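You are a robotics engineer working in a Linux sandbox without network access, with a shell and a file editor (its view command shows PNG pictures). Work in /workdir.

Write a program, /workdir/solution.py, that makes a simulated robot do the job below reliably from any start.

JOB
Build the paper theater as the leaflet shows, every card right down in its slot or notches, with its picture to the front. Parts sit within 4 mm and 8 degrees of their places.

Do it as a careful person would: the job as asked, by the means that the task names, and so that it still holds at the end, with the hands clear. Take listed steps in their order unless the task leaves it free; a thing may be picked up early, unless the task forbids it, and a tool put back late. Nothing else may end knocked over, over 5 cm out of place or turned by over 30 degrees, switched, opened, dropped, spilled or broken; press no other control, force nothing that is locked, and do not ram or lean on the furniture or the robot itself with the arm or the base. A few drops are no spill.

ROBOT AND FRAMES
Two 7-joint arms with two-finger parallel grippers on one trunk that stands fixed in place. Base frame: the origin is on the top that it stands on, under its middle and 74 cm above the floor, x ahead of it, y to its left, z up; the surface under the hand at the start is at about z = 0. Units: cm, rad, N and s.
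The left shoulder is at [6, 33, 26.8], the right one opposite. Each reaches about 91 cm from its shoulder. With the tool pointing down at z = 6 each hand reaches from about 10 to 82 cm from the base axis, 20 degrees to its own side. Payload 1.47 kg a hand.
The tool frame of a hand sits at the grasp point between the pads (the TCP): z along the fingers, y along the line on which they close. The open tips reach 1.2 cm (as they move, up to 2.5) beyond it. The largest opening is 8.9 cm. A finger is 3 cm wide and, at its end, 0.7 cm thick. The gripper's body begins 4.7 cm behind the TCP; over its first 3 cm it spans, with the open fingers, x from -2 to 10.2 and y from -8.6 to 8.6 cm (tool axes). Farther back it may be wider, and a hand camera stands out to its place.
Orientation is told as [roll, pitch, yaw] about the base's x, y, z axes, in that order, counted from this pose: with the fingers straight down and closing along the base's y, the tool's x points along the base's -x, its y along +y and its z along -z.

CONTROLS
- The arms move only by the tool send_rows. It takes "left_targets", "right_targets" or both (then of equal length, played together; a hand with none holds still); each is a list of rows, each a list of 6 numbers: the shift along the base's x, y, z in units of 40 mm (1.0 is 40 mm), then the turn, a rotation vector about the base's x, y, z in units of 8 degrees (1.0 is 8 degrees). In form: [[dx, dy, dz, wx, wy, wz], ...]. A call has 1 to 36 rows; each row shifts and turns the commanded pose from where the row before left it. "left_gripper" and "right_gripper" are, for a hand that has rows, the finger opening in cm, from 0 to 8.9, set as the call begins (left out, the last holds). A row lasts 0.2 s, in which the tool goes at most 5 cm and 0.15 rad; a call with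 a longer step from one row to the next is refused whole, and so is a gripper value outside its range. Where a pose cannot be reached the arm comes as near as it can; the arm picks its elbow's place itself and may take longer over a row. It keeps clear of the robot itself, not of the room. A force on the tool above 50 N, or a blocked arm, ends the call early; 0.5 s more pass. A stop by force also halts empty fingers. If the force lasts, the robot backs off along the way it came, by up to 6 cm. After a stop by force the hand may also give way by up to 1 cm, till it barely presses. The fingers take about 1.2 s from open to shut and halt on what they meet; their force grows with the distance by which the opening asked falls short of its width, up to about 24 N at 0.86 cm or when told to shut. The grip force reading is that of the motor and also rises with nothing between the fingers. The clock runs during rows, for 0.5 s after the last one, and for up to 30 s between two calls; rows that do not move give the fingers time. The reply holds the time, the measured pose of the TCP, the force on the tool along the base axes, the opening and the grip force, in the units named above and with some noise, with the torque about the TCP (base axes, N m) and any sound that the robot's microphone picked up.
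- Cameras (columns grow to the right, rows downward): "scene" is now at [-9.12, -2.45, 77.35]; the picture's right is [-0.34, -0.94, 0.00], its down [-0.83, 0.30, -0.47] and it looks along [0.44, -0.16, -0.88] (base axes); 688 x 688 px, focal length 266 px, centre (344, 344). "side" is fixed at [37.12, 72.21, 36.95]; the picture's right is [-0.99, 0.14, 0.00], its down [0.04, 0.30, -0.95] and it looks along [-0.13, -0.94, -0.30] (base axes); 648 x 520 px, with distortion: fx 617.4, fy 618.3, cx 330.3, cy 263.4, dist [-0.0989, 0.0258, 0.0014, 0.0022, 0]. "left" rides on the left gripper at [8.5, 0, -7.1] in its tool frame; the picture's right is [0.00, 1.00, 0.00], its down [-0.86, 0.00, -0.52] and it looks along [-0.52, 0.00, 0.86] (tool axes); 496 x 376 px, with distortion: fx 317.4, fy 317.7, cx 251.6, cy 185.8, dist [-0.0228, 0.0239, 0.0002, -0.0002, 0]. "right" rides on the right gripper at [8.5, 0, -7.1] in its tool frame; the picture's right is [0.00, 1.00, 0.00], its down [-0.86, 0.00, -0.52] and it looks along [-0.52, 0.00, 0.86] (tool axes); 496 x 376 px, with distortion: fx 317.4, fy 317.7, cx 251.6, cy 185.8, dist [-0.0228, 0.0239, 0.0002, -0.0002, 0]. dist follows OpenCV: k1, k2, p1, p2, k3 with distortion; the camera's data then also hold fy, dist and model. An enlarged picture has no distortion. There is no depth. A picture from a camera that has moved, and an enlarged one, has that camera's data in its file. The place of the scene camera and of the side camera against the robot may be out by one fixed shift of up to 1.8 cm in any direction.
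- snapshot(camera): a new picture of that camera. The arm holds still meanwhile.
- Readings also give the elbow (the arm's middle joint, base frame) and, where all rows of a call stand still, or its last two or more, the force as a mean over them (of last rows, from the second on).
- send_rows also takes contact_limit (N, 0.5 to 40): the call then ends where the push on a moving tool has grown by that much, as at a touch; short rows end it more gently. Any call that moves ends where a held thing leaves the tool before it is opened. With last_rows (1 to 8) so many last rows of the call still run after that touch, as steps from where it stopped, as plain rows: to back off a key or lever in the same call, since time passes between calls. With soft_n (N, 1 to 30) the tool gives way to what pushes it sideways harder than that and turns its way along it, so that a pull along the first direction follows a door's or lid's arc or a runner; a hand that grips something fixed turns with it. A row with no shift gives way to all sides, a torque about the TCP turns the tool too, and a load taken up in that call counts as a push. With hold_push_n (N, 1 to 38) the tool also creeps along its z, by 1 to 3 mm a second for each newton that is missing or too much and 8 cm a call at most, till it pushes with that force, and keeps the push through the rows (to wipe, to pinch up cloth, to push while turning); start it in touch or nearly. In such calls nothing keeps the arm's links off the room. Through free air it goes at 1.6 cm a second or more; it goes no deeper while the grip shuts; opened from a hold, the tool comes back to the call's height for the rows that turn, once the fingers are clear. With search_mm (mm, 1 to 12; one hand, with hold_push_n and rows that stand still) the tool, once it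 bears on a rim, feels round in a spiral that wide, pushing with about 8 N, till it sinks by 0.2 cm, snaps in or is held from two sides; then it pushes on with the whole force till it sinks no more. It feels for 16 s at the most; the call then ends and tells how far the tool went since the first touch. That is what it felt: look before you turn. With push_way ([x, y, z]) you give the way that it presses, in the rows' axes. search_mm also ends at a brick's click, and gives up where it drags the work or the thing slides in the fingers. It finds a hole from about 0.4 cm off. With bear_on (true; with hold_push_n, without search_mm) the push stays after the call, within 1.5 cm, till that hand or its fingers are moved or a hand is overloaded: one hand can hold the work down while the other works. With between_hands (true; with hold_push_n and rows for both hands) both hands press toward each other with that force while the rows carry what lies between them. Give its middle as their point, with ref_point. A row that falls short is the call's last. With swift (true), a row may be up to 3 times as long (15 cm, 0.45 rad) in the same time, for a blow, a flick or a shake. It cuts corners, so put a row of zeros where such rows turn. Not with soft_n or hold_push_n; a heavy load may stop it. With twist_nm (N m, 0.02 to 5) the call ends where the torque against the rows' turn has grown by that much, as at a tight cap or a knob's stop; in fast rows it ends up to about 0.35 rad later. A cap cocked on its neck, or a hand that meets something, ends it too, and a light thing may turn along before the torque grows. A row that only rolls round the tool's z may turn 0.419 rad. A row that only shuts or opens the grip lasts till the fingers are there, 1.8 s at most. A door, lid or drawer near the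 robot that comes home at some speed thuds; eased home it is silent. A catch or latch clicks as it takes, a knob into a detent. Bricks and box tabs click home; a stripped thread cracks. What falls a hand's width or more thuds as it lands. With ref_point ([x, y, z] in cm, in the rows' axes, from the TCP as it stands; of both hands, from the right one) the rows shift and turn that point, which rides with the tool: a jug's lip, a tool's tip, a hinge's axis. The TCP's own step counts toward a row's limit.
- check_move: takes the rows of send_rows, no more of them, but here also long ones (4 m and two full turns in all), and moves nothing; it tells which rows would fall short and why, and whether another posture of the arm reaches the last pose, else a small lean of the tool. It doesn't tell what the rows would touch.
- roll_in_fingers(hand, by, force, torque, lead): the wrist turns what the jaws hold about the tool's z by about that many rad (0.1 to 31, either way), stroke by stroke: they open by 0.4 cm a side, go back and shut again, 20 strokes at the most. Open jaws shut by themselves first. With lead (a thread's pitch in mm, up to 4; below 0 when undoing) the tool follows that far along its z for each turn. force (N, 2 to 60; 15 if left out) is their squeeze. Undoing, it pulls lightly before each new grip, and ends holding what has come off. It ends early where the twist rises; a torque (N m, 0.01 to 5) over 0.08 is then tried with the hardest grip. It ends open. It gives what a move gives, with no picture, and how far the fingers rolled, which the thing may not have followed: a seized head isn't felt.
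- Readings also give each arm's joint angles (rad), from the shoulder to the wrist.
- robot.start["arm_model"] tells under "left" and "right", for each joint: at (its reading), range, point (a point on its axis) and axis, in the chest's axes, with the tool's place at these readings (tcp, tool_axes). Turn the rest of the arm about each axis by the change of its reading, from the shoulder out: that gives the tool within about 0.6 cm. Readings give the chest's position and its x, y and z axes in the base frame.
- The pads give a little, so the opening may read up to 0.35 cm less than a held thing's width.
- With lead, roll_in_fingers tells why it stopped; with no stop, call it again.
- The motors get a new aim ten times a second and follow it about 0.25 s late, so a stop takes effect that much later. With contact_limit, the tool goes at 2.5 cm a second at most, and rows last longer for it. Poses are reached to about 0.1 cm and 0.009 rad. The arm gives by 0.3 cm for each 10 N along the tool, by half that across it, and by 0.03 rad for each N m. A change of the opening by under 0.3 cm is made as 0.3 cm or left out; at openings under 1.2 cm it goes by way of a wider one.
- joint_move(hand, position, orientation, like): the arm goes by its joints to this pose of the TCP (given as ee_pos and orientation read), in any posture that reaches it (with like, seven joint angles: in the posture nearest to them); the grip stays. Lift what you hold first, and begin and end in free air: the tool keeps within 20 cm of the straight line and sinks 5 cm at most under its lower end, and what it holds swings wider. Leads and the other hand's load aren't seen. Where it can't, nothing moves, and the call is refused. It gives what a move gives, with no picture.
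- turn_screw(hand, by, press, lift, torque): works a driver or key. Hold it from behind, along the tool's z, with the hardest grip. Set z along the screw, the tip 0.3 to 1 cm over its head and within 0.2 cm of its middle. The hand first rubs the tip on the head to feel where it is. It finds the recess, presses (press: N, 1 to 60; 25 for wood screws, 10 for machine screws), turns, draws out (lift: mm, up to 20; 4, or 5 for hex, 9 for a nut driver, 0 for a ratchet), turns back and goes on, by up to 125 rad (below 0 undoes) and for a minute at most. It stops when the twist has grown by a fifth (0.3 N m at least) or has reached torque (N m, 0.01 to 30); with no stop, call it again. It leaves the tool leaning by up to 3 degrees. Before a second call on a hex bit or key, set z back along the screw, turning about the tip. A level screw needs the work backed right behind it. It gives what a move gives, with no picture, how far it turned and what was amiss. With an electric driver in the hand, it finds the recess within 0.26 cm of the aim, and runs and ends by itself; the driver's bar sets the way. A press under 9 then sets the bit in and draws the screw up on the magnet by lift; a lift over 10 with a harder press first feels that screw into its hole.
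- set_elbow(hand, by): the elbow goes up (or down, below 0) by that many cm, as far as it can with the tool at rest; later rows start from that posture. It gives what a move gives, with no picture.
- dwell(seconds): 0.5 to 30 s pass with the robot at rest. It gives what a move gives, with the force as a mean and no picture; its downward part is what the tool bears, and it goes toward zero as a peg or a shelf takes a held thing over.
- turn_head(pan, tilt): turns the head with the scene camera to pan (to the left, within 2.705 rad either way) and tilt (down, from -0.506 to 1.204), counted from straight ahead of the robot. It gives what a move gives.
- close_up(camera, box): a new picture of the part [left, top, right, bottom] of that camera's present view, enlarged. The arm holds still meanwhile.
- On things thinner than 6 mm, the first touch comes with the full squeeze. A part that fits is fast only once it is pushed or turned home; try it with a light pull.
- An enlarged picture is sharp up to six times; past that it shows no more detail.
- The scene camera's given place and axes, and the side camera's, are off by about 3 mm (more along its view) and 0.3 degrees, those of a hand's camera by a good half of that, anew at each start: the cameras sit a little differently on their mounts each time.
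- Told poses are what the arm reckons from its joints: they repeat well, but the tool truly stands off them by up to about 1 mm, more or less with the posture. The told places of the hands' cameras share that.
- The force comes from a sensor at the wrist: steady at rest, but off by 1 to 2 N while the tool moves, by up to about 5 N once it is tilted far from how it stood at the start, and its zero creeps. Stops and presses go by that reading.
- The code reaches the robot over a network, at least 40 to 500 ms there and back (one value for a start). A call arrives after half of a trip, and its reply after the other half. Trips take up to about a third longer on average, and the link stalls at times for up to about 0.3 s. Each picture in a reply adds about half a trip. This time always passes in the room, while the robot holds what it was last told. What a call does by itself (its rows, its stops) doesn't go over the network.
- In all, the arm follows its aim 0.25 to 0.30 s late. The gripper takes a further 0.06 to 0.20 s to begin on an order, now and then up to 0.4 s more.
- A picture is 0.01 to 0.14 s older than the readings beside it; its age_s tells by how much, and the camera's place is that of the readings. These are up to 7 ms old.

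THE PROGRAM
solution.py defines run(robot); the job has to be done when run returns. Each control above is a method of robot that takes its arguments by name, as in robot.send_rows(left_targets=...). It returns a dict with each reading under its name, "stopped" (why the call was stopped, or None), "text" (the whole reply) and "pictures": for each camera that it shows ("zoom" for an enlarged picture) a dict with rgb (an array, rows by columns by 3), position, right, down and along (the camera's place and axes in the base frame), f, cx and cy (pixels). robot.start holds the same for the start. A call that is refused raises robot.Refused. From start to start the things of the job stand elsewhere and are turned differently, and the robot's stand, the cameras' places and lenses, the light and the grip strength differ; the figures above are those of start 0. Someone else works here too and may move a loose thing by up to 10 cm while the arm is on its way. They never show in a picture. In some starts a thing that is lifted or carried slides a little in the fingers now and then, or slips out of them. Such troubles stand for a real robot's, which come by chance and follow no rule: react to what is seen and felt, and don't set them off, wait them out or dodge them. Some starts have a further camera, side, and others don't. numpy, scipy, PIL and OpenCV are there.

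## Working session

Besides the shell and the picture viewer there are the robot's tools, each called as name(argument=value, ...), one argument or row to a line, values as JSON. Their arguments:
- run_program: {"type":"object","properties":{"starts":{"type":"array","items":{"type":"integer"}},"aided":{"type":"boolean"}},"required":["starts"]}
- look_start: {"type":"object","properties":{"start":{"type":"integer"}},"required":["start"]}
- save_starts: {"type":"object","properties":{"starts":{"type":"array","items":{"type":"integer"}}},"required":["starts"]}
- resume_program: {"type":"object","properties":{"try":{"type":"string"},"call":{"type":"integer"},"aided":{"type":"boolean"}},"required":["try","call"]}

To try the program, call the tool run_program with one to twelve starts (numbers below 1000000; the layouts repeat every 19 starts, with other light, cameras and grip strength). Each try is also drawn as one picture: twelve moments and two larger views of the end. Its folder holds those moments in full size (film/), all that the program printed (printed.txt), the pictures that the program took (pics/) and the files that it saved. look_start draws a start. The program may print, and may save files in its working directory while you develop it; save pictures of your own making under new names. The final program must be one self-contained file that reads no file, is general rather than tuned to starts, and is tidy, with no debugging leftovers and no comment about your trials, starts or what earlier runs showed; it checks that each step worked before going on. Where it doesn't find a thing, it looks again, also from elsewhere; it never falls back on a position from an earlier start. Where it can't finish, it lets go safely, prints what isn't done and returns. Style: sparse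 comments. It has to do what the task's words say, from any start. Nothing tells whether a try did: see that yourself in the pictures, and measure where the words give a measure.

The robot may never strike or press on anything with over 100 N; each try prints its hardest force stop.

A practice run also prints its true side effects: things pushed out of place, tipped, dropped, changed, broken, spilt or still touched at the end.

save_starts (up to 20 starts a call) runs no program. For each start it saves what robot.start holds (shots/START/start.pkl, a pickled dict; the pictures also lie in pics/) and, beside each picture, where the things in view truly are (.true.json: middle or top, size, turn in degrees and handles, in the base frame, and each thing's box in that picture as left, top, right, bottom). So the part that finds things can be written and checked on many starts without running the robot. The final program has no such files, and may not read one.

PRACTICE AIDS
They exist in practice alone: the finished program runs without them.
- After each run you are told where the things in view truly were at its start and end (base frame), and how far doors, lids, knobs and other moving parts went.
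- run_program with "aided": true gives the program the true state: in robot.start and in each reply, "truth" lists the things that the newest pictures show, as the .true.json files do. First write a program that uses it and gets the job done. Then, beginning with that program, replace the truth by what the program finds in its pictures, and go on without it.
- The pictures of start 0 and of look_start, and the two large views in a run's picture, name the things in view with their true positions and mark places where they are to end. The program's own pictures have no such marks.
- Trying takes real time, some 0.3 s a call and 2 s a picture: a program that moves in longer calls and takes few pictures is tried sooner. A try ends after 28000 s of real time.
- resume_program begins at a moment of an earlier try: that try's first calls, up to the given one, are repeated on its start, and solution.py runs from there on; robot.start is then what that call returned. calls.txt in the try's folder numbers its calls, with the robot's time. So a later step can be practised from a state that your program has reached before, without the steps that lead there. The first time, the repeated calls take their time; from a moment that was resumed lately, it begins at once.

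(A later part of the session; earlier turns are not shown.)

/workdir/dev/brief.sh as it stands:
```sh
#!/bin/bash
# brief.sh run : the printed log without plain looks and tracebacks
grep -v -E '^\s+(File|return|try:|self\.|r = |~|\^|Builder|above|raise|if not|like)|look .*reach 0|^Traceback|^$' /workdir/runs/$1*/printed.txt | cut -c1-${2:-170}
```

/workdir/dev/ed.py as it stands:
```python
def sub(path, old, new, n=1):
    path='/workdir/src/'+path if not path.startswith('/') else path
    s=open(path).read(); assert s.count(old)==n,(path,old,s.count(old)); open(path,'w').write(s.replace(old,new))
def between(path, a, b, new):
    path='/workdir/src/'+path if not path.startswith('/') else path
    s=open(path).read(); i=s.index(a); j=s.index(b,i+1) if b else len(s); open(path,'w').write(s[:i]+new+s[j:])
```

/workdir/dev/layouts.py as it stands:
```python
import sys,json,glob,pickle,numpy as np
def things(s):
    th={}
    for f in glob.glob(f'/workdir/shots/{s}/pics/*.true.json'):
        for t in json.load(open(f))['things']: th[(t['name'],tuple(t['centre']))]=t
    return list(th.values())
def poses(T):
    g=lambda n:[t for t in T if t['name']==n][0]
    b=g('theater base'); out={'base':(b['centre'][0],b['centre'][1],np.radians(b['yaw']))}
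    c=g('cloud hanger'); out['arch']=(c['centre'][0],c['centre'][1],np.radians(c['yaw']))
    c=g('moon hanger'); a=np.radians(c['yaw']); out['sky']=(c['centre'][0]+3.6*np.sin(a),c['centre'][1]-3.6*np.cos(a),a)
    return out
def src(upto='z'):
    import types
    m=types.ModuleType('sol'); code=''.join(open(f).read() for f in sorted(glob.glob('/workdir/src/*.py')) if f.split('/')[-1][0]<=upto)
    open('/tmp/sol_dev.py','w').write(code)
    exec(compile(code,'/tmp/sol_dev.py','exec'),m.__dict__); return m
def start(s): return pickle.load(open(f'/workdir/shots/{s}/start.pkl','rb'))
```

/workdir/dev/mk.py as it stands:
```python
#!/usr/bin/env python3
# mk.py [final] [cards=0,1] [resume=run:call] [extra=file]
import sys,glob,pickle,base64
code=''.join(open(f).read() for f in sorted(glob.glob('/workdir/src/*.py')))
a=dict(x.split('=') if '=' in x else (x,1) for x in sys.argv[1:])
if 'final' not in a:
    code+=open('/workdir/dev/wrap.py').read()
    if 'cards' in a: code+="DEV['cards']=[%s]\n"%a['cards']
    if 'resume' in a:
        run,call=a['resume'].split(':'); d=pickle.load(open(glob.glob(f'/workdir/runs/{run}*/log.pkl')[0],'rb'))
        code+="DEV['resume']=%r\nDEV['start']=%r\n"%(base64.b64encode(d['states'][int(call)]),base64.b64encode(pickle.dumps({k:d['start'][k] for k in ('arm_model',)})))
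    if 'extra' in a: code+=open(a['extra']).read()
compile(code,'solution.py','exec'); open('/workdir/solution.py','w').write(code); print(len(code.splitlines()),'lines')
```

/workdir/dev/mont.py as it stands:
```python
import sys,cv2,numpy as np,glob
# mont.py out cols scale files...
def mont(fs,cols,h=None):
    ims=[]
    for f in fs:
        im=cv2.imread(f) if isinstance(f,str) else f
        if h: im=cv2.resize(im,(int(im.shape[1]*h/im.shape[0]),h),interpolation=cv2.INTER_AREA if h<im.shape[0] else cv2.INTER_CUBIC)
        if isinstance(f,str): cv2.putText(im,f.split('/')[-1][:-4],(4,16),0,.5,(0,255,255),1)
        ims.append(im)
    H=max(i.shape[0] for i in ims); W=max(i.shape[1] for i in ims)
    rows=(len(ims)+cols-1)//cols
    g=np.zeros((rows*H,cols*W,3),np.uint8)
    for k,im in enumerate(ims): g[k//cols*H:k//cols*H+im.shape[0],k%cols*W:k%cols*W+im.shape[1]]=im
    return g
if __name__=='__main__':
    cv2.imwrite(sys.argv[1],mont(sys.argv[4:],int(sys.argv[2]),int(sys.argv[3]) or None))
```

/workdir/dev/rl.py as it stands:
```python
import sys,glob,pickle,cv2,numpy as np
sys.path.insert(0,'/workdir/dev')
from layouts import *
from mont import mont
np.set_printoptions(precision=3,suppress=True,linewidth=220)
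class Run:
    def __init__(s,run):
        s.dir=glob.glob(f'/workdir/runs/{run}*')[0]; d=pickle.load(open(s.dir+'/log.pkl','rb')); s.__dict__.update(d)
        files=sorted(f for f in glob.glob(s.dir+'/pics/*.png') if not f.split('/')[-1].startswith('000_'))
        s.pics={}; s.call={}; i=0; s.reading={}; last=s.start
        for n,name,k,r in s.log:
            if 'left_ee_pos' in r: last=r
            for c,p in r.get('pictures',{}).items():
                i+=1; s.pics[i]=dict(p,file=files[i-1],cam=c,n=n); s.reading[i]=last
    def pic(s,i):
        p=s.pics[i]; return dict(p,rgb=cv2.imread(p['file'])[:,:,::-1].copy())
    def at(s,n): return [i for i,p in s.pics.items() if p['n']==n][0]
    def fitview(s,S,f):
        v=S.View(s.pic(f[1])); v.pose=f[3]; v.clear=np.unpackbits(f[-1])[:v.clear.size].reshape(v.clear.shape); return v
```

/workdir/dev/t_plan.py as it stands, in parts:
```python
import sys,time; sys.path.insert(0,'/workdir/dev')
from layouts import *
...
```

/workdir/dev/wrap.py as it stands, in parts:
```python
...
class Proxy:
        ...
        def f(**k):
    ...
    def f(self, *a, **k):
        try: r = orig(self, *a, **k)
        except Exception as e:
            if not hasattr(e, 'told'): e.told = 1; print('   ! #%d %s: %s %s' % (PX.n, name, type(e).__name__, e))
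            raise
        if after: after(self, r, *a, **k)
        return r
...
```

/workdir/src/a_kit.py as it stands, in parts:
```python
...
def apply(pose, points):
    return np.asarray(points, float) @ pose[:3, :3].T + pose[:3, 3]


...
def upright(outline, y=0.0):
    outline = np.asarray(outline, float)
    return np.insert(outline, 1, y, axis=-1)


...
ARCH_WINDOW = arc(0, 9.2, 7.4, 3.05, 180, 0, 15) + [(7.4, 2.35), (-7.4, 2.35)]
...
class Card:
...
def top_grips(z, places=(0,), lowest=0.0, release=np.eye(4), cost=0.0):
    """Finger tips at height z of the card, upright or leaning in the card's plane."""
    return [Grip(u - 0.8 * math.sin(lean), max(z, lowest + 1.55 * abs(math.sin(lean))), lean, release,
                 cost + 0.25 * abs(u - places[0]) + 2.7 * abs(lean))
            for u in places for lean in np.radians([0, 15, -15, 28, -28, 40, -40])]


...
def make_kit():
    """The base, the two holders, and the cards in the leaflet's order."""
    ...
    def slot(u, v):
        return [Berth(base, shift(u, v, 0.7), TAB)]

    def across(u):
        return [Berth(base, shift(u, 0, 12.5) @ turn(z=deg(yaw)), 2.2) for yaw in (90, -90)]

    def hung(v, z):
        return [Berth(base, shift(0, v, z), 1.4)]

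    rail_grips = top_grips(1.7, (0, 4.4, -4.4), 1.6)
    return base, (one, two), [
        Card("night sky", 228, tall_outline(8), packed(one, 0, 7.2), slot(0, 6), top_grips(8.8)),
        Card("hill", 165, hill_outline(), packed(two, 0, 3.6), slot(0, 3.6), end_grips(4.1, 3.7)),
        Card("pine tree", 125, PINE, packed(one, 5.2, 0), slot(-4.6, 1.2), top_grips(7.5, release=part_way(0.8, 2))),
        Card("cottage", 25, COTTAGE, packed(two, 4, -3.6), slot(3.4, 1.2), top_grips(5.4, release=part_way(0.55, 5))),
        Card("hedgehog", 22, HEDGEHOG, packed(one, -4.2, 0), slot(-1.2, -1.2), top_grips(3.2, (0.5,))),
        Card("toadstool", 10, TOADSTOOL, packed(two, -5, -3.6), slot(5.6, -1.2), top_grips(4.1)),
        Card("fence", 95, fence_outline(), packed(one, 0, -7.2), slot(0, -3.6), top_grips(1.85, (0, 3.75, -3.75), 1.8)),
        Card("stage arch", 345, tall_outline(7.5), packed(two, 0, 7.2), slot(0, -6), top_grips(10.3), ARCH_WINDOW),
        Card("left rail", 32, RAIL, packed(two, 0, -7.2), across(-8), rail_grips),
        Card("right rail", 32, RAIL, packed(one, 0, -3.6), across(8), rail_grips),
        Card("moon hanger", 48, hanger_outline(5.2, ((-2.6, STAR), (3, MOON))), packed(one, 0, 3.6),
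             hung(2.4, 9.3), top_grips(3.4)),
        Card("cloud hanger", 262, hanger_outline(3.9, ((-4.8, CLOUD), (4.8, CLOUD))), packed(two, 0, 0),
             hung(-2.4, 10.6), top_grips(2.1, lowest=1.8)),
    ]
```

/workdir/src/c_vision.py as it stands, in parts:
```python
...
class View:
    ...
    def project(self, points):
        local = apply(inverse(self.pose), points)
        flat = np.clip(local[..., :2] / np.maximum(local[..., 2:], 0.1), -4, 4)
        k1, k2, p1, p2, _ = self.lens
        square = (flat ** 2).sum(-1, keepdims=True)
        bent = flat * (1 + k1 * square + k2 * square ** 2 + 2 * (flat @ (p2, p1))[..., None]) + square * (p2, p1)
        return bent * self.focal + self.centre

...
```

```bash
cd /workdir; cat > /tmp/e.py <<'E'
import sys; sys.path.insert(0,'/workdir/dev')
from ed import *
sub('a_kit.py','slot(0, 6), top_grips(8.8)),','slot(0, 6),\n             top_grips(8.8) + top_grips(11.3, cost=4)),')
sub('a_kit.py','slot(0, -6), top_grips(10.3), ARCH_WINDOW),','slot(0, -6),\n             top_grips(10.3) + top_grips(11.6, cost=4), ARCH_WINDOW),')
E
python3 /tmp/e.py; export OMP_NUM_THREADS=1 OPENBLAS_NUM_THREADS=1; python3 dev/t_plan.py 4; python3 dev/mk.py; python3 - <<'E'
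import sys; sys.path.insert(0,'/workdir/dev')
from layouts import *
for s in range(19): print(s,{k:(v[0],v[1],round(np.degrees(v[2]))) for k,v in poses(things(s)).items()}.__repr__().replace('np.float64','')[:200])
E
```

```text
4 17s piR-0 heL-0 toL-15 stL0 leL-40 riR-40 moR-0 clR0 
     night sky right cost 11.2 pick 0.0 place 7.2 lean -0 u 0.0 camx 1 gaps 4.56 98.85 
     hill left cost 24.4 pick 4.1 place 18.3 lean 24 u 9.8 camx -1 gaps 0.05 -0.15 
     cottage left cost 5.0 pick 1.2 place 3.1 lean 15 u 0.4 camx -1 gaps 1.37 -0.05 
     fence right cost 7.2 pick 1.6 place 3.3 lean -28 u -4.5 camx 1 gaps 1.45 0.16
1437 lines
0 {'base': (36.8, -12.0, -136), 'arch': (39.2, 15.9, -110), 'sky': ((24.492267766773153), (-40.509823795637914), -77)}
1 {'base': (29.4, 1.8, -14), 'arch': (27.4, 26.7, -77), 'sky': ((27.80054829743699), (-22.037171336825782), -91)}
2 {'base': (26.0, -2.0, -4), 'arch': (35.1, 25.6, -91), 'sky': ((36.0786686373583), (-29.751517913056066), -102)}
3 {'base': (30.8, 5.9, 95), 'arch': (25.8, 31.2, -108), 'sky': ((32.51972117667422), (-24.22369753223645), -96)}
4 {'base': (14.4, 0.3, 89), 'arch': (27.6, 27.5, -104), 'sky': ((26.16614213958841), (-25.986912383355563), -79)}
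5 {'base': (37.6, -0.9, 150), 'arch': (32.4, 27.5, -88), 'sky': ((28.292267766773154), (-28.890176204362085), -103)}
6 {'base': (27.4, -11.0, -1), 'arch': (34.8, 13.6, -93), 'sky': ((29.9), (-32.5), -90)}
7 {'base': (37.5, 4.9, 109), 'arch': (38.1, 30.9, -90), 'sky': ((24.762138123559566), (-23.948583736297284), -68)}
8 {'base': (23.9, -5.4, 24), 'arch': (23.4, 21.4, -106), 'sky': ((38.41123635248664), (-35.264251915072876), -66)}
9 {'base': (37.6, 1.7, 149), 'arch': (29.7, 32.0, -94), 'sky': ((30.847026853836866), (-25.992290648760463), -122)}
10 {'base': (38.5, -0.2, -10), 'arch': (31.5, 29.5, -71), 'sky': ((38.100548297436994), (-24.93717133682578), -91)}
11 {'base': (36.0, -1.4, -96), 'arch': (41.1, 24.1, -74), 'sky': ((39.535034952530346), (-30.298976836543766), -98)}
12 {'base': (30.8, 1.1, -162), 'arch': (29.6, 26.4, -93), 'sky': ((31.500548297436993), (-31.13717133682578), -91)}
13 {'base': (21.0, 13.2, -39), 'arch': (38.0, 40.9, -105), 'sky': ((21.313699086869715), (-13.886239326108429), -95)}
14 {'base': (32.3, 0.4, 166), 'arch': (34.4, 27.8, -85), 'sky': ((33.30693538540641), (-26.429081175841198), -104)}
15 {'base': (37.1, -25.2, 172), 'arch': (25.3, 1.7, -100), 'sky': ((21.626833854091238), (-51.46127036374147), -97)}
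16 {'base': (27.5, -7.1, -176), 'arch': (27.1, 22.9, -103), 'sky': ((36.04432197385751), (-31.563164074144833), -81)}
17 {'base': (28.9, 1.9, -82), 'arch': (33.4, 31.3, -117), 'sky': ((37.30876941906463), (-24.34887669452115), -94)}
18 {'base': (34.9, -7.3, -4), 'arch': (27.2, 17.6, -62), 'sky': ((28.144321973857505), (-34.66316407414483), -81)}
```

run_program(
  starts=[11,4,3,8],
  aided=true,
)

```text
start 11: the program ran to its end; ended at 682 s after 319 calls; force stops 0; side effects: theater rail is still touched; picture: runs/014_start11/film.png
truly, at the start (base frame, cm): theater base middle [36.0, -1.4, 1.1], turned -96.0 degrees; night sky card middle [47.0, -31.3, 7.5], turned -98.0 degrees; hill card middle [44.5, 25.1, 4.3], turned -74.0 degrees; pine tree card middle [38.9, -35.4, 5.2], turned -98.0 degrees; cottage card middle [38.7, 19.3, 4.4], turned -74.0 degrees; hedgehog card middle [40.2, -26.0, 3.2], turned -98.0 degrees; toadstool card middle [36.2, 27.9, 3.6], turned -74.0 degrees; fence card middle [32.4, -29.3, 2.4], turned -98.0 degrees; stage arch middle [48.2, 26.2, 7.5], turned -74.0 degrees; notched rail middle [34.1, 22.1, 2.2], turned -74.0 degrees; notched rail middle [36.0, -29.8, 2.2], turned -98.0 degrees; moon hanger middle [43.1, -30.8, 4.0], turned -98.0 degrees; cloud hanger middle [41.1, 24.1, 3.3], turned -74.0 degrees; leaflet middle [64.6, -1.6, 13.3], turned -89.0 degrees; card holder middle [39.6, -30.3, 0.9], turned -98.0 degrees; card holder middle [41.1, 24.1, 0.9], turned -74.0 degrees
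truly, at the end (base frame, cm): theater base middle [35.8, -1.6, 1.1], turned -97.0 degrees; night sky card middle [41.8, -2.3, 7.7], turned -97.0 degrees; hill card middle [39.4, -2.1, 4.5], turned -97.0 degrees; pine tree card middle [37.5, 2.8, 5.3], turned -96.0 degrees; cottage card middle [36.6, -5.1, 4.6], turned -97.0 degrees; hedgehog card middle [34.8, -0.2, 3.4], turned -96.0 degrees; toadstool card middle [33.9, -7.0, 3.8], turned -96.0 degrees; fence card middle [32.2, -1.2, 2.6], turned -97.0 degrees; stage arch middle [29.8, -1.0, 7.7], turned -97.0 degrees; notched rail middle [26.8, 0.0, 28.8], turned -90.0 degrees; notched rail middle [36.0, -29.8, 2.2], turned -98.0 degrees; moon hanger middle [43.1, -30.8, 4.0], turned -98.0 degrees; cloud hanger middle [41.0, 24.1, 3.3], turned -74.0 degrees; card holder middle [41.0, 24.1, 0.9], turned -74.0 degrees; leaflet middle [64.6, -1.6, 13.3], turned -89.0 degrees; card holder middle [39.5, -30.3, 0.9], turned -98.0 degrees
                                        
.                                                                                                                                                                                                        
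.                                                                                                                                                                                                        
.                                                                                                                                                                                                        
.                                                                                                                                                                                                        
.                                                                                                                                                                                                        
.                                                                                                                                                                                                        
.                                                                                                                                                                                                        
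.                                                                                                                                                                                                        
.                                                                                                                                                                                                        
.                                                                                                                                                                                                        
.                                                                                                                                                                                                        
.                                                                                                                                                                                                        

END t681 calls 319 pics 77 cpu 19

start 4: the program ran to its end; ended at 241 s after 140 calls; force stops 0; side effects: theater hills is still touched; picture: runs/014_start4/film.png
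truly, at the start (base frame, cm): theater base middle [14.4, 0.3, 1.1], turned 89.0 degrees; night sky card middle [33.4, -24.6, 7.5], turned -79.0 degrees; hill card middle [31.1, 26.6, 4.3], turned -104.0 degrees; pine tree card middle [27.1, -31.1, 5.2], turned -79.0 degrees; cottage card middle [23.1, 24.6, 4.4], turned -104.0 degrees; hedgehog card middle [25.3, -21.7, 3.2], turned -79.0 degrees; toadstool card middle [25.4, 33.3, 3.6], turned -104.0 degrees; fence card middle [19.1, -27.3, 2.4], turned -79.0 degrees; stage arch middle [34.8, 25.7, 7.5], turned -104.0 degrees; notched rail middle [20.6, 29.3, 2.2], turned -104.0 degrees; notched rail middle [22.6, -26.6, 2.2], turned -79.0 degrees; moon hanger middle [29.7, -25.3, 4.0], turned -79.0 degrees; cloud hanger middle [27.6, 27.5, 3.3], turned -104.0 degrees; black dauber middle [35.3, 48.5, 3.9], turned -105.0 degrees; pink dauber middle [35.3, 55.5, 3.9], turned -65.0 degrees; mini mister middle [28.3, 48.5, 4.1], turned -90.0 degrees
truly, at the end (base frame, cm): theater base middle [14.4, 0.2, 1.1], turned 90.0 degrees; night sky card middle [8.4, 0.2, 7.7], turned 90.0 degrees; hill card middle [26.1, -8.9, 27.3], turned 85.0 degrees; pine tree card middle [27.1, -31.1, 5.2], turned -79.0 degrees; cottage card middle [23.1, 24.6, 4.4], turned -104.0 degrees; hedgehog card middle [25.3, -21.7, 3.2], turned -79.0 degrees; toadstool card middle [25.4, 33.3, 3.6], turned -104.0 degrees; fence card middle [19.1, -27.3, 2.4], turned -79.0 degrees; stage arch middle [35.0, 25.6, 7.5], turned -104.0 degrees; notched rail middle [20.6, 29.3, 2.2], turned -104.0 degrees; notched rail middle [22.6, -26.6, 2.2], turned -79.0 degrees; moon hanger middle [29.7, -25.3, 4.0], turned -79.0 degrees; cloud hanger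 middle [27.6, 27.5, 3.3], turned -104.0 degrees; leaflet middle [53.6, 6.8, 13.3], turned -93.0 degrees; card holder middle [26.1, -26.0, 0.9], turned -79.0 degrees; card holder middle [27.6, 27.5, 0.9], turned -104.0 degrees
                                        
.                                                                                                                                                                                                        
.                                                                                                                                                                                                        
.                                                                                                                                                                                                        
.                                                                                                                                                                                                        
.                                                                                                                                                                                                        
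.                                                                                                                                                                                                        
.                                                                                                                                                                                                        
.                                                                                                                                                                                                        
.                                                                                                                                                                                                        
.                                                                                                                                                                                                        
.                                                                                                                                                                                                        
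.                                                                                                                                                                                                        

END t240 calls 140 pics 37 cpu 12

start 3: the program ran to its end; ended at 140 s after 77 calls; force stops 0; side effects: none; picture: runs/014_start3/film.png
truly, at the start (base frame, cm): theater base middle [30.8, 5.9, 1.1], turned 95.0 degrees; night sky card middle [40.0, -25.0, 7.5], turned -96.0 degrees; hill card middle [29.3, 30.1, 4.3], turned -108.0 degrees; pine tree card middle [32.0, -29.3, 5.2], turned -96.0 degrees; cottage card middle [21.2, 28.5, 4.4], turned -108.0 degrees; hedgehog card middle [33.1, -19.9, 3.2], turned -96.0 degrees; toadstool card middle [23.9, 37.1, 3.6], turned -108.0 degrees; fence card middle [25.4, -23.4, 2.4], turned -96.0 degrees; stage arch middle [32.9, 28.9, 7.5], turned -108.0 degrees; notched rail middle [19.0, 33.4, 2.2], turned -108.0 degrees; notched rail middle [29.0, -23.8, 2.2], turned -96.0 degrees; moon hanger middle [36.1, -24.6, 4.0], turned -96.0 degrees; cloud hanger middle [25.8, 31.2, 3.3], turned -108.0 degrees; leaflet middle [53.7, 12.1, 13.3], turned -93.0 degrees; mini mister middle [38.3, 48.5, 4.1], turned -90.0 degrees; black dauber middle [45.3, 48.5, 3.9], turned -105.0 degrees
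truly, at the end (base frame, cm): theater base middle [30.8, 5.9, 1.1], turned 95.0 degrees; night sky card middle [24.9, 5.4, 7.7], turned 95.0 degrees; hill card middle [29.5, 30.8, 4.3], turned -108.0 degrees; pine tree card middle [32.0, -29.3, 5.2], turned -96.0 degrees; cottage card middle [21.2, 28.5, 4.4], turned -108.0 degrees; hedgehog card middle [33.1, -19.9, 3.2], turned -96.0 degrees; toadstool card middle [23.9, 37.1, 3.6], turned -108.0 degrees; fence card middle [25.4, -23.4, 2.4], turned -96.0 degrees; stage arch middle [32.9, 28.9, 7.5], turned -108.0 degrees; notched rail middle [19.0, 33.4, 2.2], turned -108.0 degrees; notched rail middle [29.0, -23.8, 2.2], turned -96.0 degrees; moon hanger middle [36.1, -24.6, 4.0], turned -96.0 degrees; cloud hanger middle [25.8, 31.2, 3.3], turned -108.0 degrees; stamp scrubber middle [31.3, 48.5, 3.1], turned -60.0 degrees; mini mister middle [38.3, 48.5, 4.1], turned -90.0 degrees; card holder middle [25.8, 31.2, 0.9], turned -108.0 degrees
                                          
.                                                                                                                                                                                                        
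.                                                                                                                                                                                                        
.                                                                                                                                                                                                        
.                                                                                                                                                                                                        
.                                                                                                                                                                                                        
.                                                                                                                                                                                                        
.                                                                                                                                                                                                        
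.                                                                                                                                                                                                        
.                                                                                                                                                                                                        
.                                                                                                                                                                                                        
.                                                                                                                                                                                                        
.                                                                                                                                                                                                        

END t140 calls 77 pics 23 cpu 5

start 8: the program ran to its end; ended at 790 s after 380 calls; force stops 0; side effects: none; picture: runs/014_start8/film.png
truly, at the start (base frame, cm): theater base middle [23.9, -5.4, 1.1], turned 24.0 degrees; night sky card middle [45.3, -32.2, 7.5], turned -66.0 degrees; hill card middle [26.8, 20.4, 4.3], turned -106.0 degrees; pine tree card middle [40.5, -40.0, 5.2], turned -66.0 degrees; cottage card middle [18.8, 18.5, 4.4], turned -106.0 degrees; hedgehog card middle [36.7, -31.3, 3.2], turned -66.0 degrees; toadstool card middle [21.3, 27.2, 3.6], turned -106.0 degrees; fence card middle [31.9, -38.2, 2.4], turned -66.0 degrees; stage arch middle [30.5, 19.3, 7.5], turned -106.0 degrees; notched rail middle [16.4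, 23.3, 2.2], turned -106.0 degrees; notched rail middle [35.2, -36.7, 2.2], turned -66.0 degrees; moon hanger middle [41.7, -33.8, 4.0], turned -66.0 degrees; cloud hanger middle [23.4, 21.4, 3.3], turned -106.0 degrees; leaflet middle [62.5, 5.8, 13.3], turned -96.0 degrees; mini mister middle [38.3, 38.5, 4.1], turned -90.0 degrees; black dauber middle [45.3, 38.5, 3.9], turned -105.0 degrees
truly, at the end (base frame, cm): theater base middle [23.9, -5.3, 1.1], turned 24.0 degrees; night sky card middle [21.5, 0.2, 7.7], turned 24.0 degrees; hill card middle [22.5, -2.0, 4.5], turned 24.0 degrees; pine tree card middle [19.2, -6.1, 5.3], turned 23.0 degrees; cottage card middle [26.5, -2.9, 4.6], turned 24.0 degrees; hedgehog card middle [23.2, -6.9, 3.4], turned 24.0 degrees; toadstool card middle [29.5, -4.2, 3.8], turned 24.0 degrees; fence card middle [25.3, -8.7, 2.6], turned 24.0 degrees; stage arch middle [26.4, -10.8, 7.7], turned 24.0 degrees; notched rail middle [16.6, -8.5, 14.2], turned -66.0 degrees; notched rail middle [31.3, -2.1, 14.2], turned -66.0 degrees; moon hanger middle [23.0, -3.1, 12.8], turned 24.0 degrees; cloud hanger middle [23.3, 21.7, 3.4], turned -106.0 degrees; card holder middle [23.3, 21.4, 0.9], turned -106.0 degrees; stamp scrubber middle [31.3, 38.5, 3.1], turned -60.0 degrees; dauber cap middle [24.3, 38.5, 1.0], turned 90.0 degrees
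                                        
.                                                                                                                                                                                                        
.                                                                                                                                                                                                        
.                                                                                                                                                                                                        
.                                                                                                                                                                                                        
.                                                                                                                                                                                                        
.                                                                                                                                                                                                        
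.                                                                                                                                                                                                        
.                                                                                                                                                                                                        
.                                                                                                                                                                                                        
.                                                                                                                                                                                                        
.                                                                                                                                                                                                        
.                                                                                                                                                                                                        

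END t790 calls 380 pics 84 cpu 18
```

```bash
cd /workdir; for r in 014_start11 014_start4 014_start3 014_start8; do echo "=== $r"; dev/brief.sh $r 150 | grep -v -E '^\.|line |press|fed|found|camera_fix' | uniq | tail -n 40; done
```

```text
=== 014_start11
  head left [ 0.044  0.15  -0.469] [ 0.541  2.661 -1.137]
  head right [ 0.042  0.157 -0.461] [ 0.505  2.557 -2.642]
== night sky #42 t66 right cost 0.0 lean 0 u -0.0
  #54 show q0.98 d [-0.015  0.129] -0.26°
== hill #64 t117 left cost 0.8 lean -36 u -9.7
  #78 show q0.42 d [0.009 0.043] 0.14°
== pine tree #95 t194 right cost 0.6 lean -0 u 0.0
  #109 show q0.98 d [-0.04   0.187] -0.18°
== cottage #125 t265 left cost 2.2 lean 0 u -0.0
  #139 show q1.00 d [-0.105  0.148] 0.13°
== hedgehog #163 t357 right cost 0.0 lean 0 u 0.5
  #177 show q0.40 d [-0.173  0.105] 0.06°
== toadstool #186 t409 left cost 0.0 lean 0 u -0.0
  #200 show q0.97 d [-0.057  0.171] -0.38°
== fence #213 t471 right cost 0.2 lean 0 u -0.0
  #227 show q0.46 d [-0.164  0.084] -0.01°
== stage arch #237 t528 left cost 0.0 lean 0 u -0.0
  #251 show q0.75 d [-0.083  0.146] 0.07°
== left rail #265 t592 left cost 0.0 lean 0 u -0.0
   ! #280 show: Trouble the head camera does not make out the card in the fingers
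   ! #285 show: Trouble the head camera does not make out the card in the fingers
   ! #291 show: Trouble the head camera does not make out the card in the fingers
   ! #296 show: Trouble the head camera does not make out the card in the fingers
   ! #302 show: Trouble the head camera does not make out the card in the fingers
   ! #307 show: Trouble the head camera does not make out the card in the fingers
   ! #313 show: Trouble the head camera does not make out the card in the fingers
   ! #318 show: Trouble the head camera does not make out the card in the fingers
GAVE UP the head camera does not make out the card in the fingers
TRUTH bad=4: night 0.02 0.04 0.00 y-1 t0 | hill 0.09 0.03 0.05 y-1 t0 | pine 0.04 -0.00 -0.05 y0 t1 | cottage -0.01 -0.01 0.05 y-1 t0 | hedgehog -0.08
END t681 calls 319 pics 77 cpu 19
=== 014_start4
  head left [-0.661  0.504 -0.586] [0.083 1.258 1.278]
  head right [-0.763  0.503 -0.506] [0.058 1.193 3.422]
== night sky #58 t96 right cost 11.3 lean -0 u 0.0
  #61 look (26.09 -25.94 -78.92°) q1.00 n105 reach 1.5 d(-0.87 -0.76 0.36°)
  #70 show q0.98 d [0.096 0.102] -0.01°
== hill #81 t150 left cost 24.5 lean 24 u 9.8
  #97 show q0.96 d [0.039 0.158] 0.07°
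   ! #112 feed_in: Trouble the card has slid in the fingers
  #121 show q0.96 d [-0.932  2.37 ] 14.23°
   ! #121 transfer: OutOfReach the hand does not reach the card's place
  #124 show q0.96 d [-0.941  2.364] 14.22°
   ! #124 transfer: OutOfReach the hand does not reach the card's place
  #127 show q0.96 d [-0.936  2.365] 14.20°
   ! #127 transfer: OutOfReach the hand does not reach the card's place
  #130 show q0.94 d [-0.942  2.361] 14.19°
   ! #130 transfer: OutOfReach the hand does not reach the card's place
  #133 show q0.96 d [-0.937  2.364] 14.18°
   ! #133 transfer: OutOfReach the hand does not reach the card's place
  #136 show q0.94 d [-0.942  2.36 ] 14.19°
   ! #136 transfer: OutOfReach the hand does not reach the card's place
  #139 show q0.94 d [-0.941  2.359] 14.18°
   ! #139 transfer: OutOfReach the hand does not reach the card's place
GAVE UP the hand does not reach the card's place
TRUTH bad=11: night -0.05 -0.00 0.00 y1 t0 | BAD hill -8.99 -15.38 22.85 y-4 t30 | BAD pine -26.58 -14.19 -0.15 y-168 t0 | BAD cottage 21.08 -9.68 -0.
END t240 calls 140 pics 37 cpu 12
=== 014_start3
  head left [ 0.42   0.032 -0.204] [0.007 2.114 4.869]
  head right [ 0.402  0.061 -0.198] [0.002 2.146 4.141]
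== night sky #43 t64 right cost 0.0 lean 0 u -0.0
  #46 look (32.62 -24.11 -96.46°) q1.00 n73 reach 1.5 d(-0.30 0.33 0.20°)
  #55 show q0.99 d [-0.048  0.118] -0.04°
== hill #65 t114 left cost 0.5 lean -36 u -9.7
   STOP #76 send_rows stopped in row 4 (left hand): the held thing left the tool; the commanded pose is now the measured one
   ! #76 transfer: Trouble the card is not in the fingers
   ! #76 transfer: Trouble the card has dropped
GAVE UP the card has dropped
TRUTH bad=11: night 0.06 -0.08 0.00 y-0 t0 | BAD hill 24.91 -4.66 -0.15 y157 t0 | BAD pine -30.56 0.94 -0.15 y169 t0 | BAD cottage 20.01 6.22 -0.15 y1
END t140 calls 77 pics 23 cpu 5
=== 014_start8
  head left [ 0.899 -0.019 -0.545] [ 0.238 -0.794 -7.255]
  head right [ 0.881 -0.045 -0.539] [ 0.31  -0.678 -3.231]
== night sky #43 t60 right cost 0.0 lean 0 u -0.0
  #46 look (38.47 -35.22 -66.08°) q0.98 n70 reach 1.5 d(-0.87 0.50 -0.10°)
  #55 show q0.95 d [0.113 0.214] -0.24°
   ! #75 feed_in: Trouble the card does not go in
  #79 show q0.96 d [0.083 0.219] -0.12°
== hill #89 t156 left cost 6.9 lean -36 u -9.7
  #94 look (23.41 21.42 -106.21°) q1.00 n104 reach 1.5 d(-0.18 0.84 -0.45°)
  #103 show q1.00 d [-0.027  0.201] 0.24°
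== pine tree #124 t240 right cost 0.6 lean -0 u 0.0
  #136 show q1.00 d [0.131 0.206] 0.12°
== cottage #152 t302 left cost 4.1 lean 15 u 0.4
  #166 show q1.00 d [ 0.118 -0.279] -0.89°
== hedgehog #184 t378 right cost 0.0 lean 0 u 0.5
  #198 show q0.95 d [-0.013  0.218] 0.11°
== toadstool #207 t427 left cost 2.5 lean 40 u 1.1
  #223 show q1.00 d [-0.263 -0.463] 1.49°
== fence #234 t485 right cost 0.3 lean 0 u -0.0
  #248 show q0.54 d [-0.048  0.294] 0.22°
== stage arch #265 t554 left cost 0.0 lean 0 u -0.0
  #279 show q0.76 d [0.045 0.206] -0.19°
== left rail #289 t607 left cost 2.7 lean 40 u 1.1
  #303 show q0.94 d [0.097 0.28 ] -0.02°
== right rail #317 t669 right cost 0.0 lean 0 u -0.0
   ! #334 show: Trouble the head camera does not make out the card in the fingers
  #340 show q0.71 d [-0.09   0.024] -0.25°
== moon hanger #349 t727 right cost 0.0 lean 0 u -0.0
  #361 show q0.47 d [0.029 0.23 ] 0.36°
== cloud hanger #370 t769 right cost 0.6 lean 0 u -0.0
   STOP #379 send_rows stopped in row 6 (right hand): the held thing left the tool; the commanded pose is now the measured one
   ! #379 transfer: Trouble the card is not in the fingers
   ! #379 transfer: Trouble the card has dropped
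GAVE UP the card has dropped
TRUTH bad=1: night 0.03 0.00 0.00 y0 t0 | hill 0.06 -0.02 0.05 y0 t0 | pine -0.02 -0.03 -0.05 y-1 t1 | cottage -0.05 -0.06 0.05 y0 t0 | hedgehog -0.09
END t790 calls 380 pics 84 cpu 18
```

```bash
cd /workdir; export OMP_NUM_THREADS=1; cat > dev/t_show2.py <<'E'
import sys; sys.path.insert(0,'/workdir/dev')
from rl import *
S=src('c'); _,_,C=S.make_kit(); C={c.name:c for c in C}
ims=[]
for a in sys.argv[1:]:
    run,ns=a.split(':'); R=Run(run)
    for n in ns.split(','):
        i=R.at(int(n)); fs=[f for f in R.fits if f[0]=='card' and f[1]==i]; f=max(fs,key=lambda f:f[7][1]); v=R.fitview(S,f)
        im=cv2.imread(R.pics[i]['file']); im[v.clear==0]=im[v.clear==0]*.6+(40,0,40)
        for l in C[f[2]].loops: cv2.polylines(im,[np.round(v.project(S.apply(f[7][0],S.upright(l)))).astype(np.int32)],True,(0,255,255),1)
        cv2.putText(im,'%s %s q%.2f'%(run,n,f[7][1]),(5,25),0,.8,(0,0,255),2); ims.append(im)
cv2.imwrite('/tmp/m.png',mont(ims,4,460))
E
python3 dev/t_show2.py 014_start11:78,177,227,251,277,280 014_start8:334,361; dev/brief.sh 014_start8 150 | sed -n 9,26p; grep -A14 '#97 show' runs/014_start4/printed.txt | cut -c1-150
```

```text
  #46 look (38.47 -35.22 -66.08°) q0.98 n70 reach 1.5 d(-0.87 0.50 -0.10°)
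  #55 show q0.95 d [0.113 0.214] -0.24°
    #61 line STOP z2.46 err [-0.02  0.05  0.41] [ 4.  3. -3.] F [0.3, 0.1, -1.2] 0.29 3.5
    #63 line STOP z2.76 err [-0.04  0.09  0.71] [ 2.  7. -3.] F [0.8, 0.3, 0.4] 0.29 3.5
    #65 line STOP z2.75 err [0.02 0.02 0.7 ] [ 2.  7. -3.] F [0.2, 0.2, 0.6] 0.29 3.5
    #67 line ok   z2.04 err [-0.06 -0.01 -0.01] [ 2.  5. -3.] F [0.3, 0.0, -0.6] 0.29 3.5
    #68 line STOP z1.97 err [-0.16  0.05  1.57] [  2. -23.  -2.] F [0.3, 0.2, -0.6] 0.29 8
    #70 line STOP z2.58 err [-0.27  0.06  0.54] [ 2. 32. -3.] F [-0.4, -0.2, 0.7] 0.29 3.5
    #72 line STOP z2.58 err [-0.18  0.06  0.54] [ 2. 29. -3.] F [0.3, -0.2, 0.4] 0.29 3.5
    #74 line STOP z2.59 err [-0.19  0.03  0.55] [ 1. 29. -3.] F [0.0, -0.3, 0.4] 0.29 3.5
   ! #75 feed_in: Trouble the card does not go in
  #79 show q0.96 d [0.083 0.219] -0.12°
    #85 line ok   z2.04 err [ 0.01  0.04 -0.01] [3. 0. 0.] F [0.5, -0.5, -0.5] 0.29 3.5
    #86 line STOP z0.91 err [0.04 0.03 0.51] [-2. -0. -2.] F [0.7, -0.6, 0.5] 0.29 8
  fed 0.21
== hill #89 t156 left cost 6.9 lean -36 u -9.7
  #94 look (23.41 21.42 -106.21°) q1.00 n104 reach 1.5 d(-0.18 0.84 -0.45°)
  #103 show q1.00 d [-0.027  0.201] 0.24°
  #97 show q0.96 d [0.039 0.158] 0.07°
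   REFUSED #99 joint_move left [ 2.05 -0.8  -0.38  2.56  2.74 -0.96 -2.83] it found no way there; nothing moved
   REFUSED #100 joint_move left [ 1.68 -0.61 -0.25  2.38  2.14 -0.29 -1.54] it found no way there; nothing moved
  #105 look (14.42 0.25 89.50°) q1.00 n169 reach 0 d(-0.06 -0.00 -0.04°)
  #107 look (14.42 0.29 89.47°) q1.00 n117 reach 0 d(0.04 -0.00 -0.03°)
    #108 line ok   z2.00 err [ 0.02  0.01 -0.05] [-0. -5.  0.] F [2.2, 0.0, -1.8] 0.29 3.5
    #109 line STOP z1.57 err [-0.14  0.11  1.17] [ 9. 15. -4.] F [1.5, 1.3, -1.0] 0.32 8
    #111 line STOP z3.15 err [-0.16  0.03  1.09] [  4. -27.  -1.] F [1.8, 0.1, -1.9] 0.29 3.5
   ! #112 feed_in: Trouble the card has slid in the fingers
   REFUSED #114 joint_move left [ 1.51 -0.47 -0.21  2.22  1.45  0.33 -1.7 ] it found no way there; nothing moved
   REFUSED #116 joint_move left [ 1.51 -0.47 -0.21  2.22  1.45  0.33 -1.7 ] it found no way there; nothing moved
  #121 show q0.96 d [-0.932  2.37 ] 14.23°
   ! #121 transfer: OutOfReach the hand does not reach the card's place
  #124 show q0.96 d [-0.941  2.364] 14.22°
   ! #124 transfer: OutOfReach the hand does not reach the card's place
```

View /tmp/m.png

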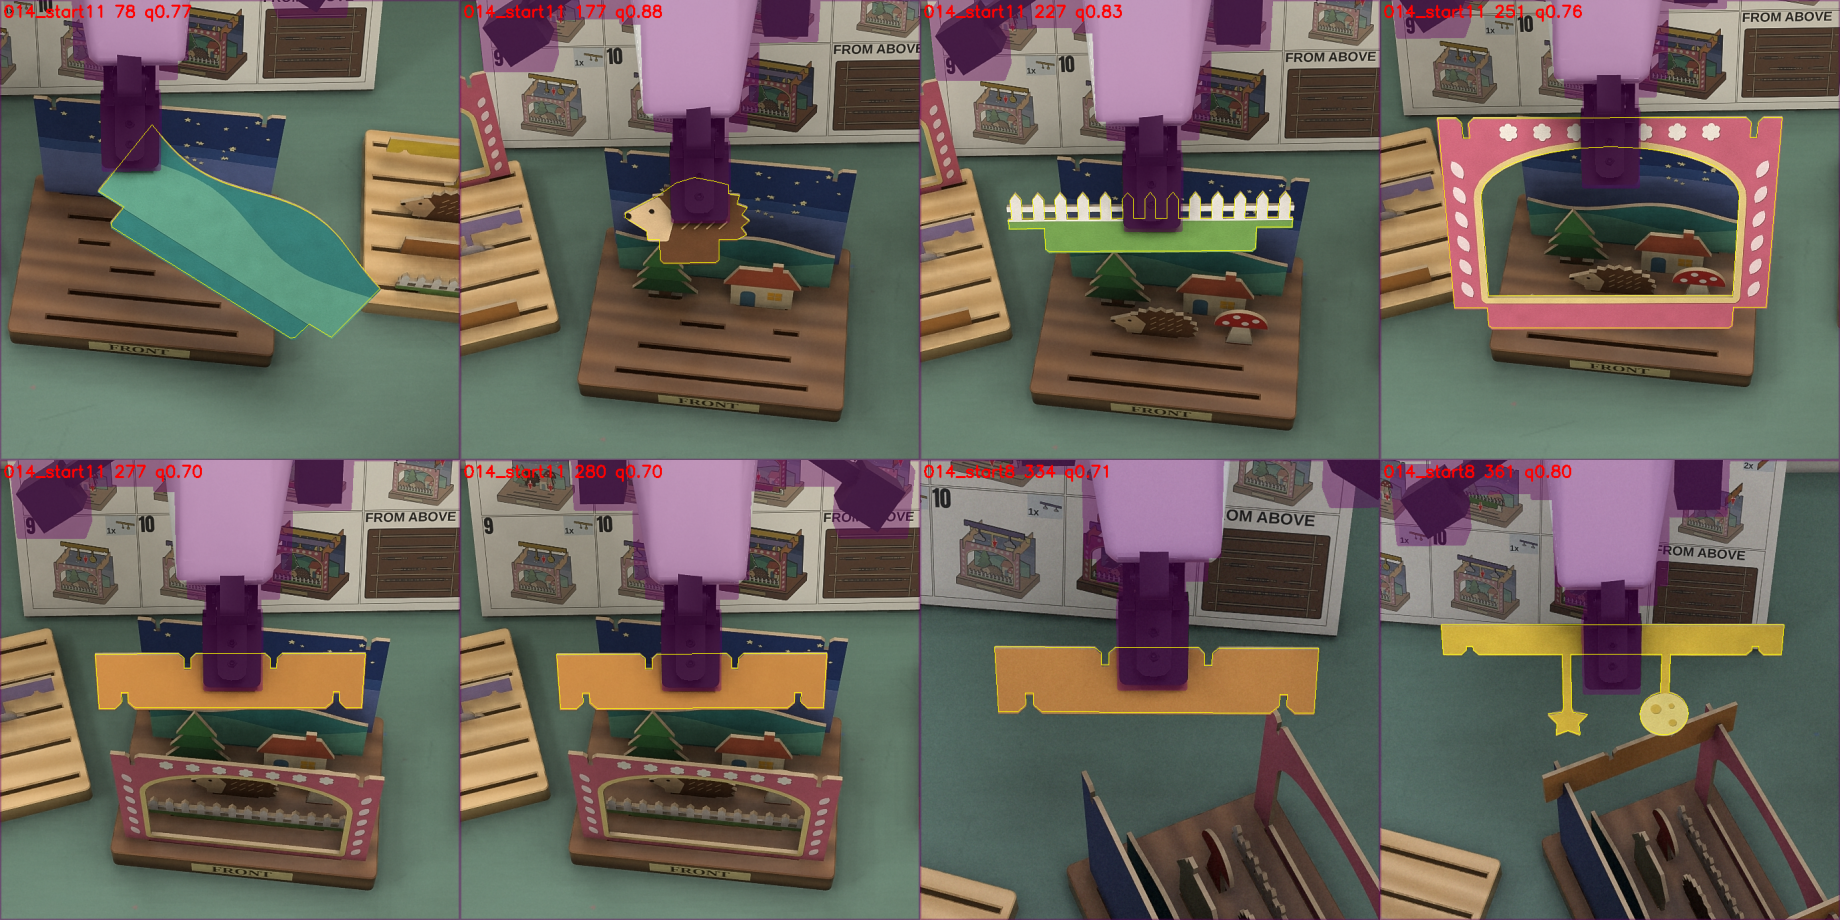

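```bash
cd /workdir; cat > /tmp/a.py <<'E'
import sys; sys.path.insert(0,'/workdir/dev')
from rl import *
R=Run('014_start4')
for n,name,k,r in R.log:
    if 97<=n<=121:
        h='left'
        s='%d %s '%(n,name)
        if h+'_ee_pos' in r: s+=' '.join(map(str,(r['t'],r[h+'_ee_pos'],r[h+'_orientation'],r[h+'_ft_force'],r[h+'_ft_torque'],r[h+'_opening'])))
        for t in r.get('truth',[]):
            if t['name'].startswith('hill'): s+=' '.join(map(str,('  T',t['centre'],t['yaw'],t['tilt'],t['foot_top_z'])))
        print(s)
cv2.imwrite('/tmp/m.png',mont([R.pics[R.at(n)]['file'] for n in (105,107,121)],3,460))
E
python3 /tmp/a.py
```

```text
97 close_up   T [25.2, 8.1, 25.7] -78.0 36 [19.4, 32.0]
98 joint_move 188.5 [23.62, -17.51, 50.33] [1.375, 0.143, 3.07] [5.3, 0.5, -4.0] [-0.53, 0.2, -0.88] 0.32  T [31.3, -23.9, 50.2] 152.0 76 [48.8, 51.7]
99 joint_move 
100 joint_move 
101 joint_move 190.5 [24.99, -13.63, 47.54] [1.34, 0.513, -3.091] [4.7, 0.7, -4.0] [-0.52, 0.09, -0.81] 0.32  T [33.0, -19.1, 50.3] 157.0 67 [45.5, 55.0]
102 joint_move 192.1 [23.77, -8.06, 40.31] [0.983, 0.803, 2.986] [4.3, 0.7, -3.5] [-0.43, 0.15, -0.67] 0.32  T [30.9, -14.2, 43.8] 148.0 50 [36.9, 50.7]
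103 joint_move 194.5 [10.87, 10.09, 25.33] [0.0, 0.421, 1.562] [1.7, 0.0, -1.7] [-0.06, 0.23, -0.12] 0.29  T [10.8, 0.3, 23.1] 90.0 0 [19.4, 26.9]
104 send_rows 195.4 [10.89, 10.07, 25.31] [0.0, 0.421, 1.562] [1.5, 0.1, -1.9] [-0.08, 0.19, -0.11] 0.29  T [10.8, 0.3, 23.1] 90.0 0 [19.4, 26.9]
105 snapshot   T [10.8, 0.3, 23.1] 90.0 0 [19.4, 26.9]
106 send_rows 203.2 [10.87, 10.43, 8.97] [0.0, 0.469, 1.562] [2.0, 0.1, -1.8] [-0.1, 0.26, -0.16] 0.29  T [10.8, 0.6, 7.3] 89.0 3 [3.2, 11.5]
107 snapshot   T [10.8, 0.5, 7.3] 89.0 3 [3.2, 11.5]
108 send_rows 207.4 [10.9, 10.4, 7.26] [0.0, 0.471, 1.562] [2.2, 0.0, -1.8] [-0.07, 0.28, -0.17] 0.29  T [10.8, 0.5, 5.6] 89.0 3 [1.4, 9.8]
109 send_rows 210.5 [10.89, 10.02, 7.21] [0.01, 0.433, 1.562] [1.5, 1.3, -1.0] [-0.38, 0.27, -0.16] 0.32  T [10.8, 0.2, 5.2] 90.0 1 [1.4, 9.1]
110 send_rows 212.0 [10.9, 10.09, 9.08] [0.002, 0.415, 1.559] [1.7, 0.2, -1.7] [-0.07, 0.22, -0.13] 0.32  T [10.8, 0.3, 6.9] 89.0 0 [3.2, 10.7]
111 send_rows 214.0 [10.79, 10.17, 8.63] [0.004, 0.449, 1.562] [1.8, 0.1, -1.9] [-0.09, 0.24, -0.14] 0.29  T [10.7, 0.3, 6.8] 89.0 2 [2.8, 10.8]
112 send_rows 214.9 [10.79, 10.19, 9.11] [0.004, 0.456, 1.562] [1.6, 0.2, -2.0] [-0.12, 0.2, -0.13] 0.29  T [10.7, 0.3, 7.4] 89.0 2 [3.3, 11.4]
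113 send_rows 217.1 [10.83, 10.23, 25.15] [0.004, 0.456, 1.561] [2.2, 0.2, -1.6] [-0.08, 0.27, -0.17] 0.29  T [10.7, 0.4, 23.4] 89.0 2 [19.3, 27.5]
114 joint_move 
115 joint_move 218.9 [20.33, -8.2, 41.44] [-0.018, 1.203, 1.737] [4.4, 0.5, -3.6] [-0.45, 0.17, -0.72] 0.29  T [21.8, -16.5, 46.9] 100.0 45 [38.0, 55.7]
116 joint_move 
117 joint_move 220.4 [21.27, -13.45, 48.93] [-0.284, 1.387, 1.353] [4.9, 0.5, -4.0] [-0.53, 0.1, -0.83] 0.29  T [21.3, -20.7, 55.8] 89.0 56 [46.4, 65.2]
118 joint_move 221.7 [19.99, -17.1, 51.61] [-0.45, 1.365, 1.0] [5.0, 0.4, -4.2] [-0.56, 0.21, -0.84] 0.29  T [18.4, -24.3, 58.4] 75.0 56 [49.0, 67.7]
119 joint_move 224.5 [27.98, 0.06, 30.98] [0.489, -0.004, 1.569] [0.1, -0.3, -1.3] [0.05, 0.09, -0.03] 0.32  T [26.1, -8.8, 27.3] 85.0 30 [22.6, 32.0]
120 send_rows 225.5 [27.99, 0.0, 30.95] [0.489, -0.002, 1.569] [0.1, -0.1, -1.2] [0.02, 0.07, -0.02] 0.32  T [26.1, -8.9, 27.3] 85.0 30 [22.6, 32.0]
121 close_up   T [26.1, -8.9, 27.3] 85.0 30 [22.6, 32.0]
```

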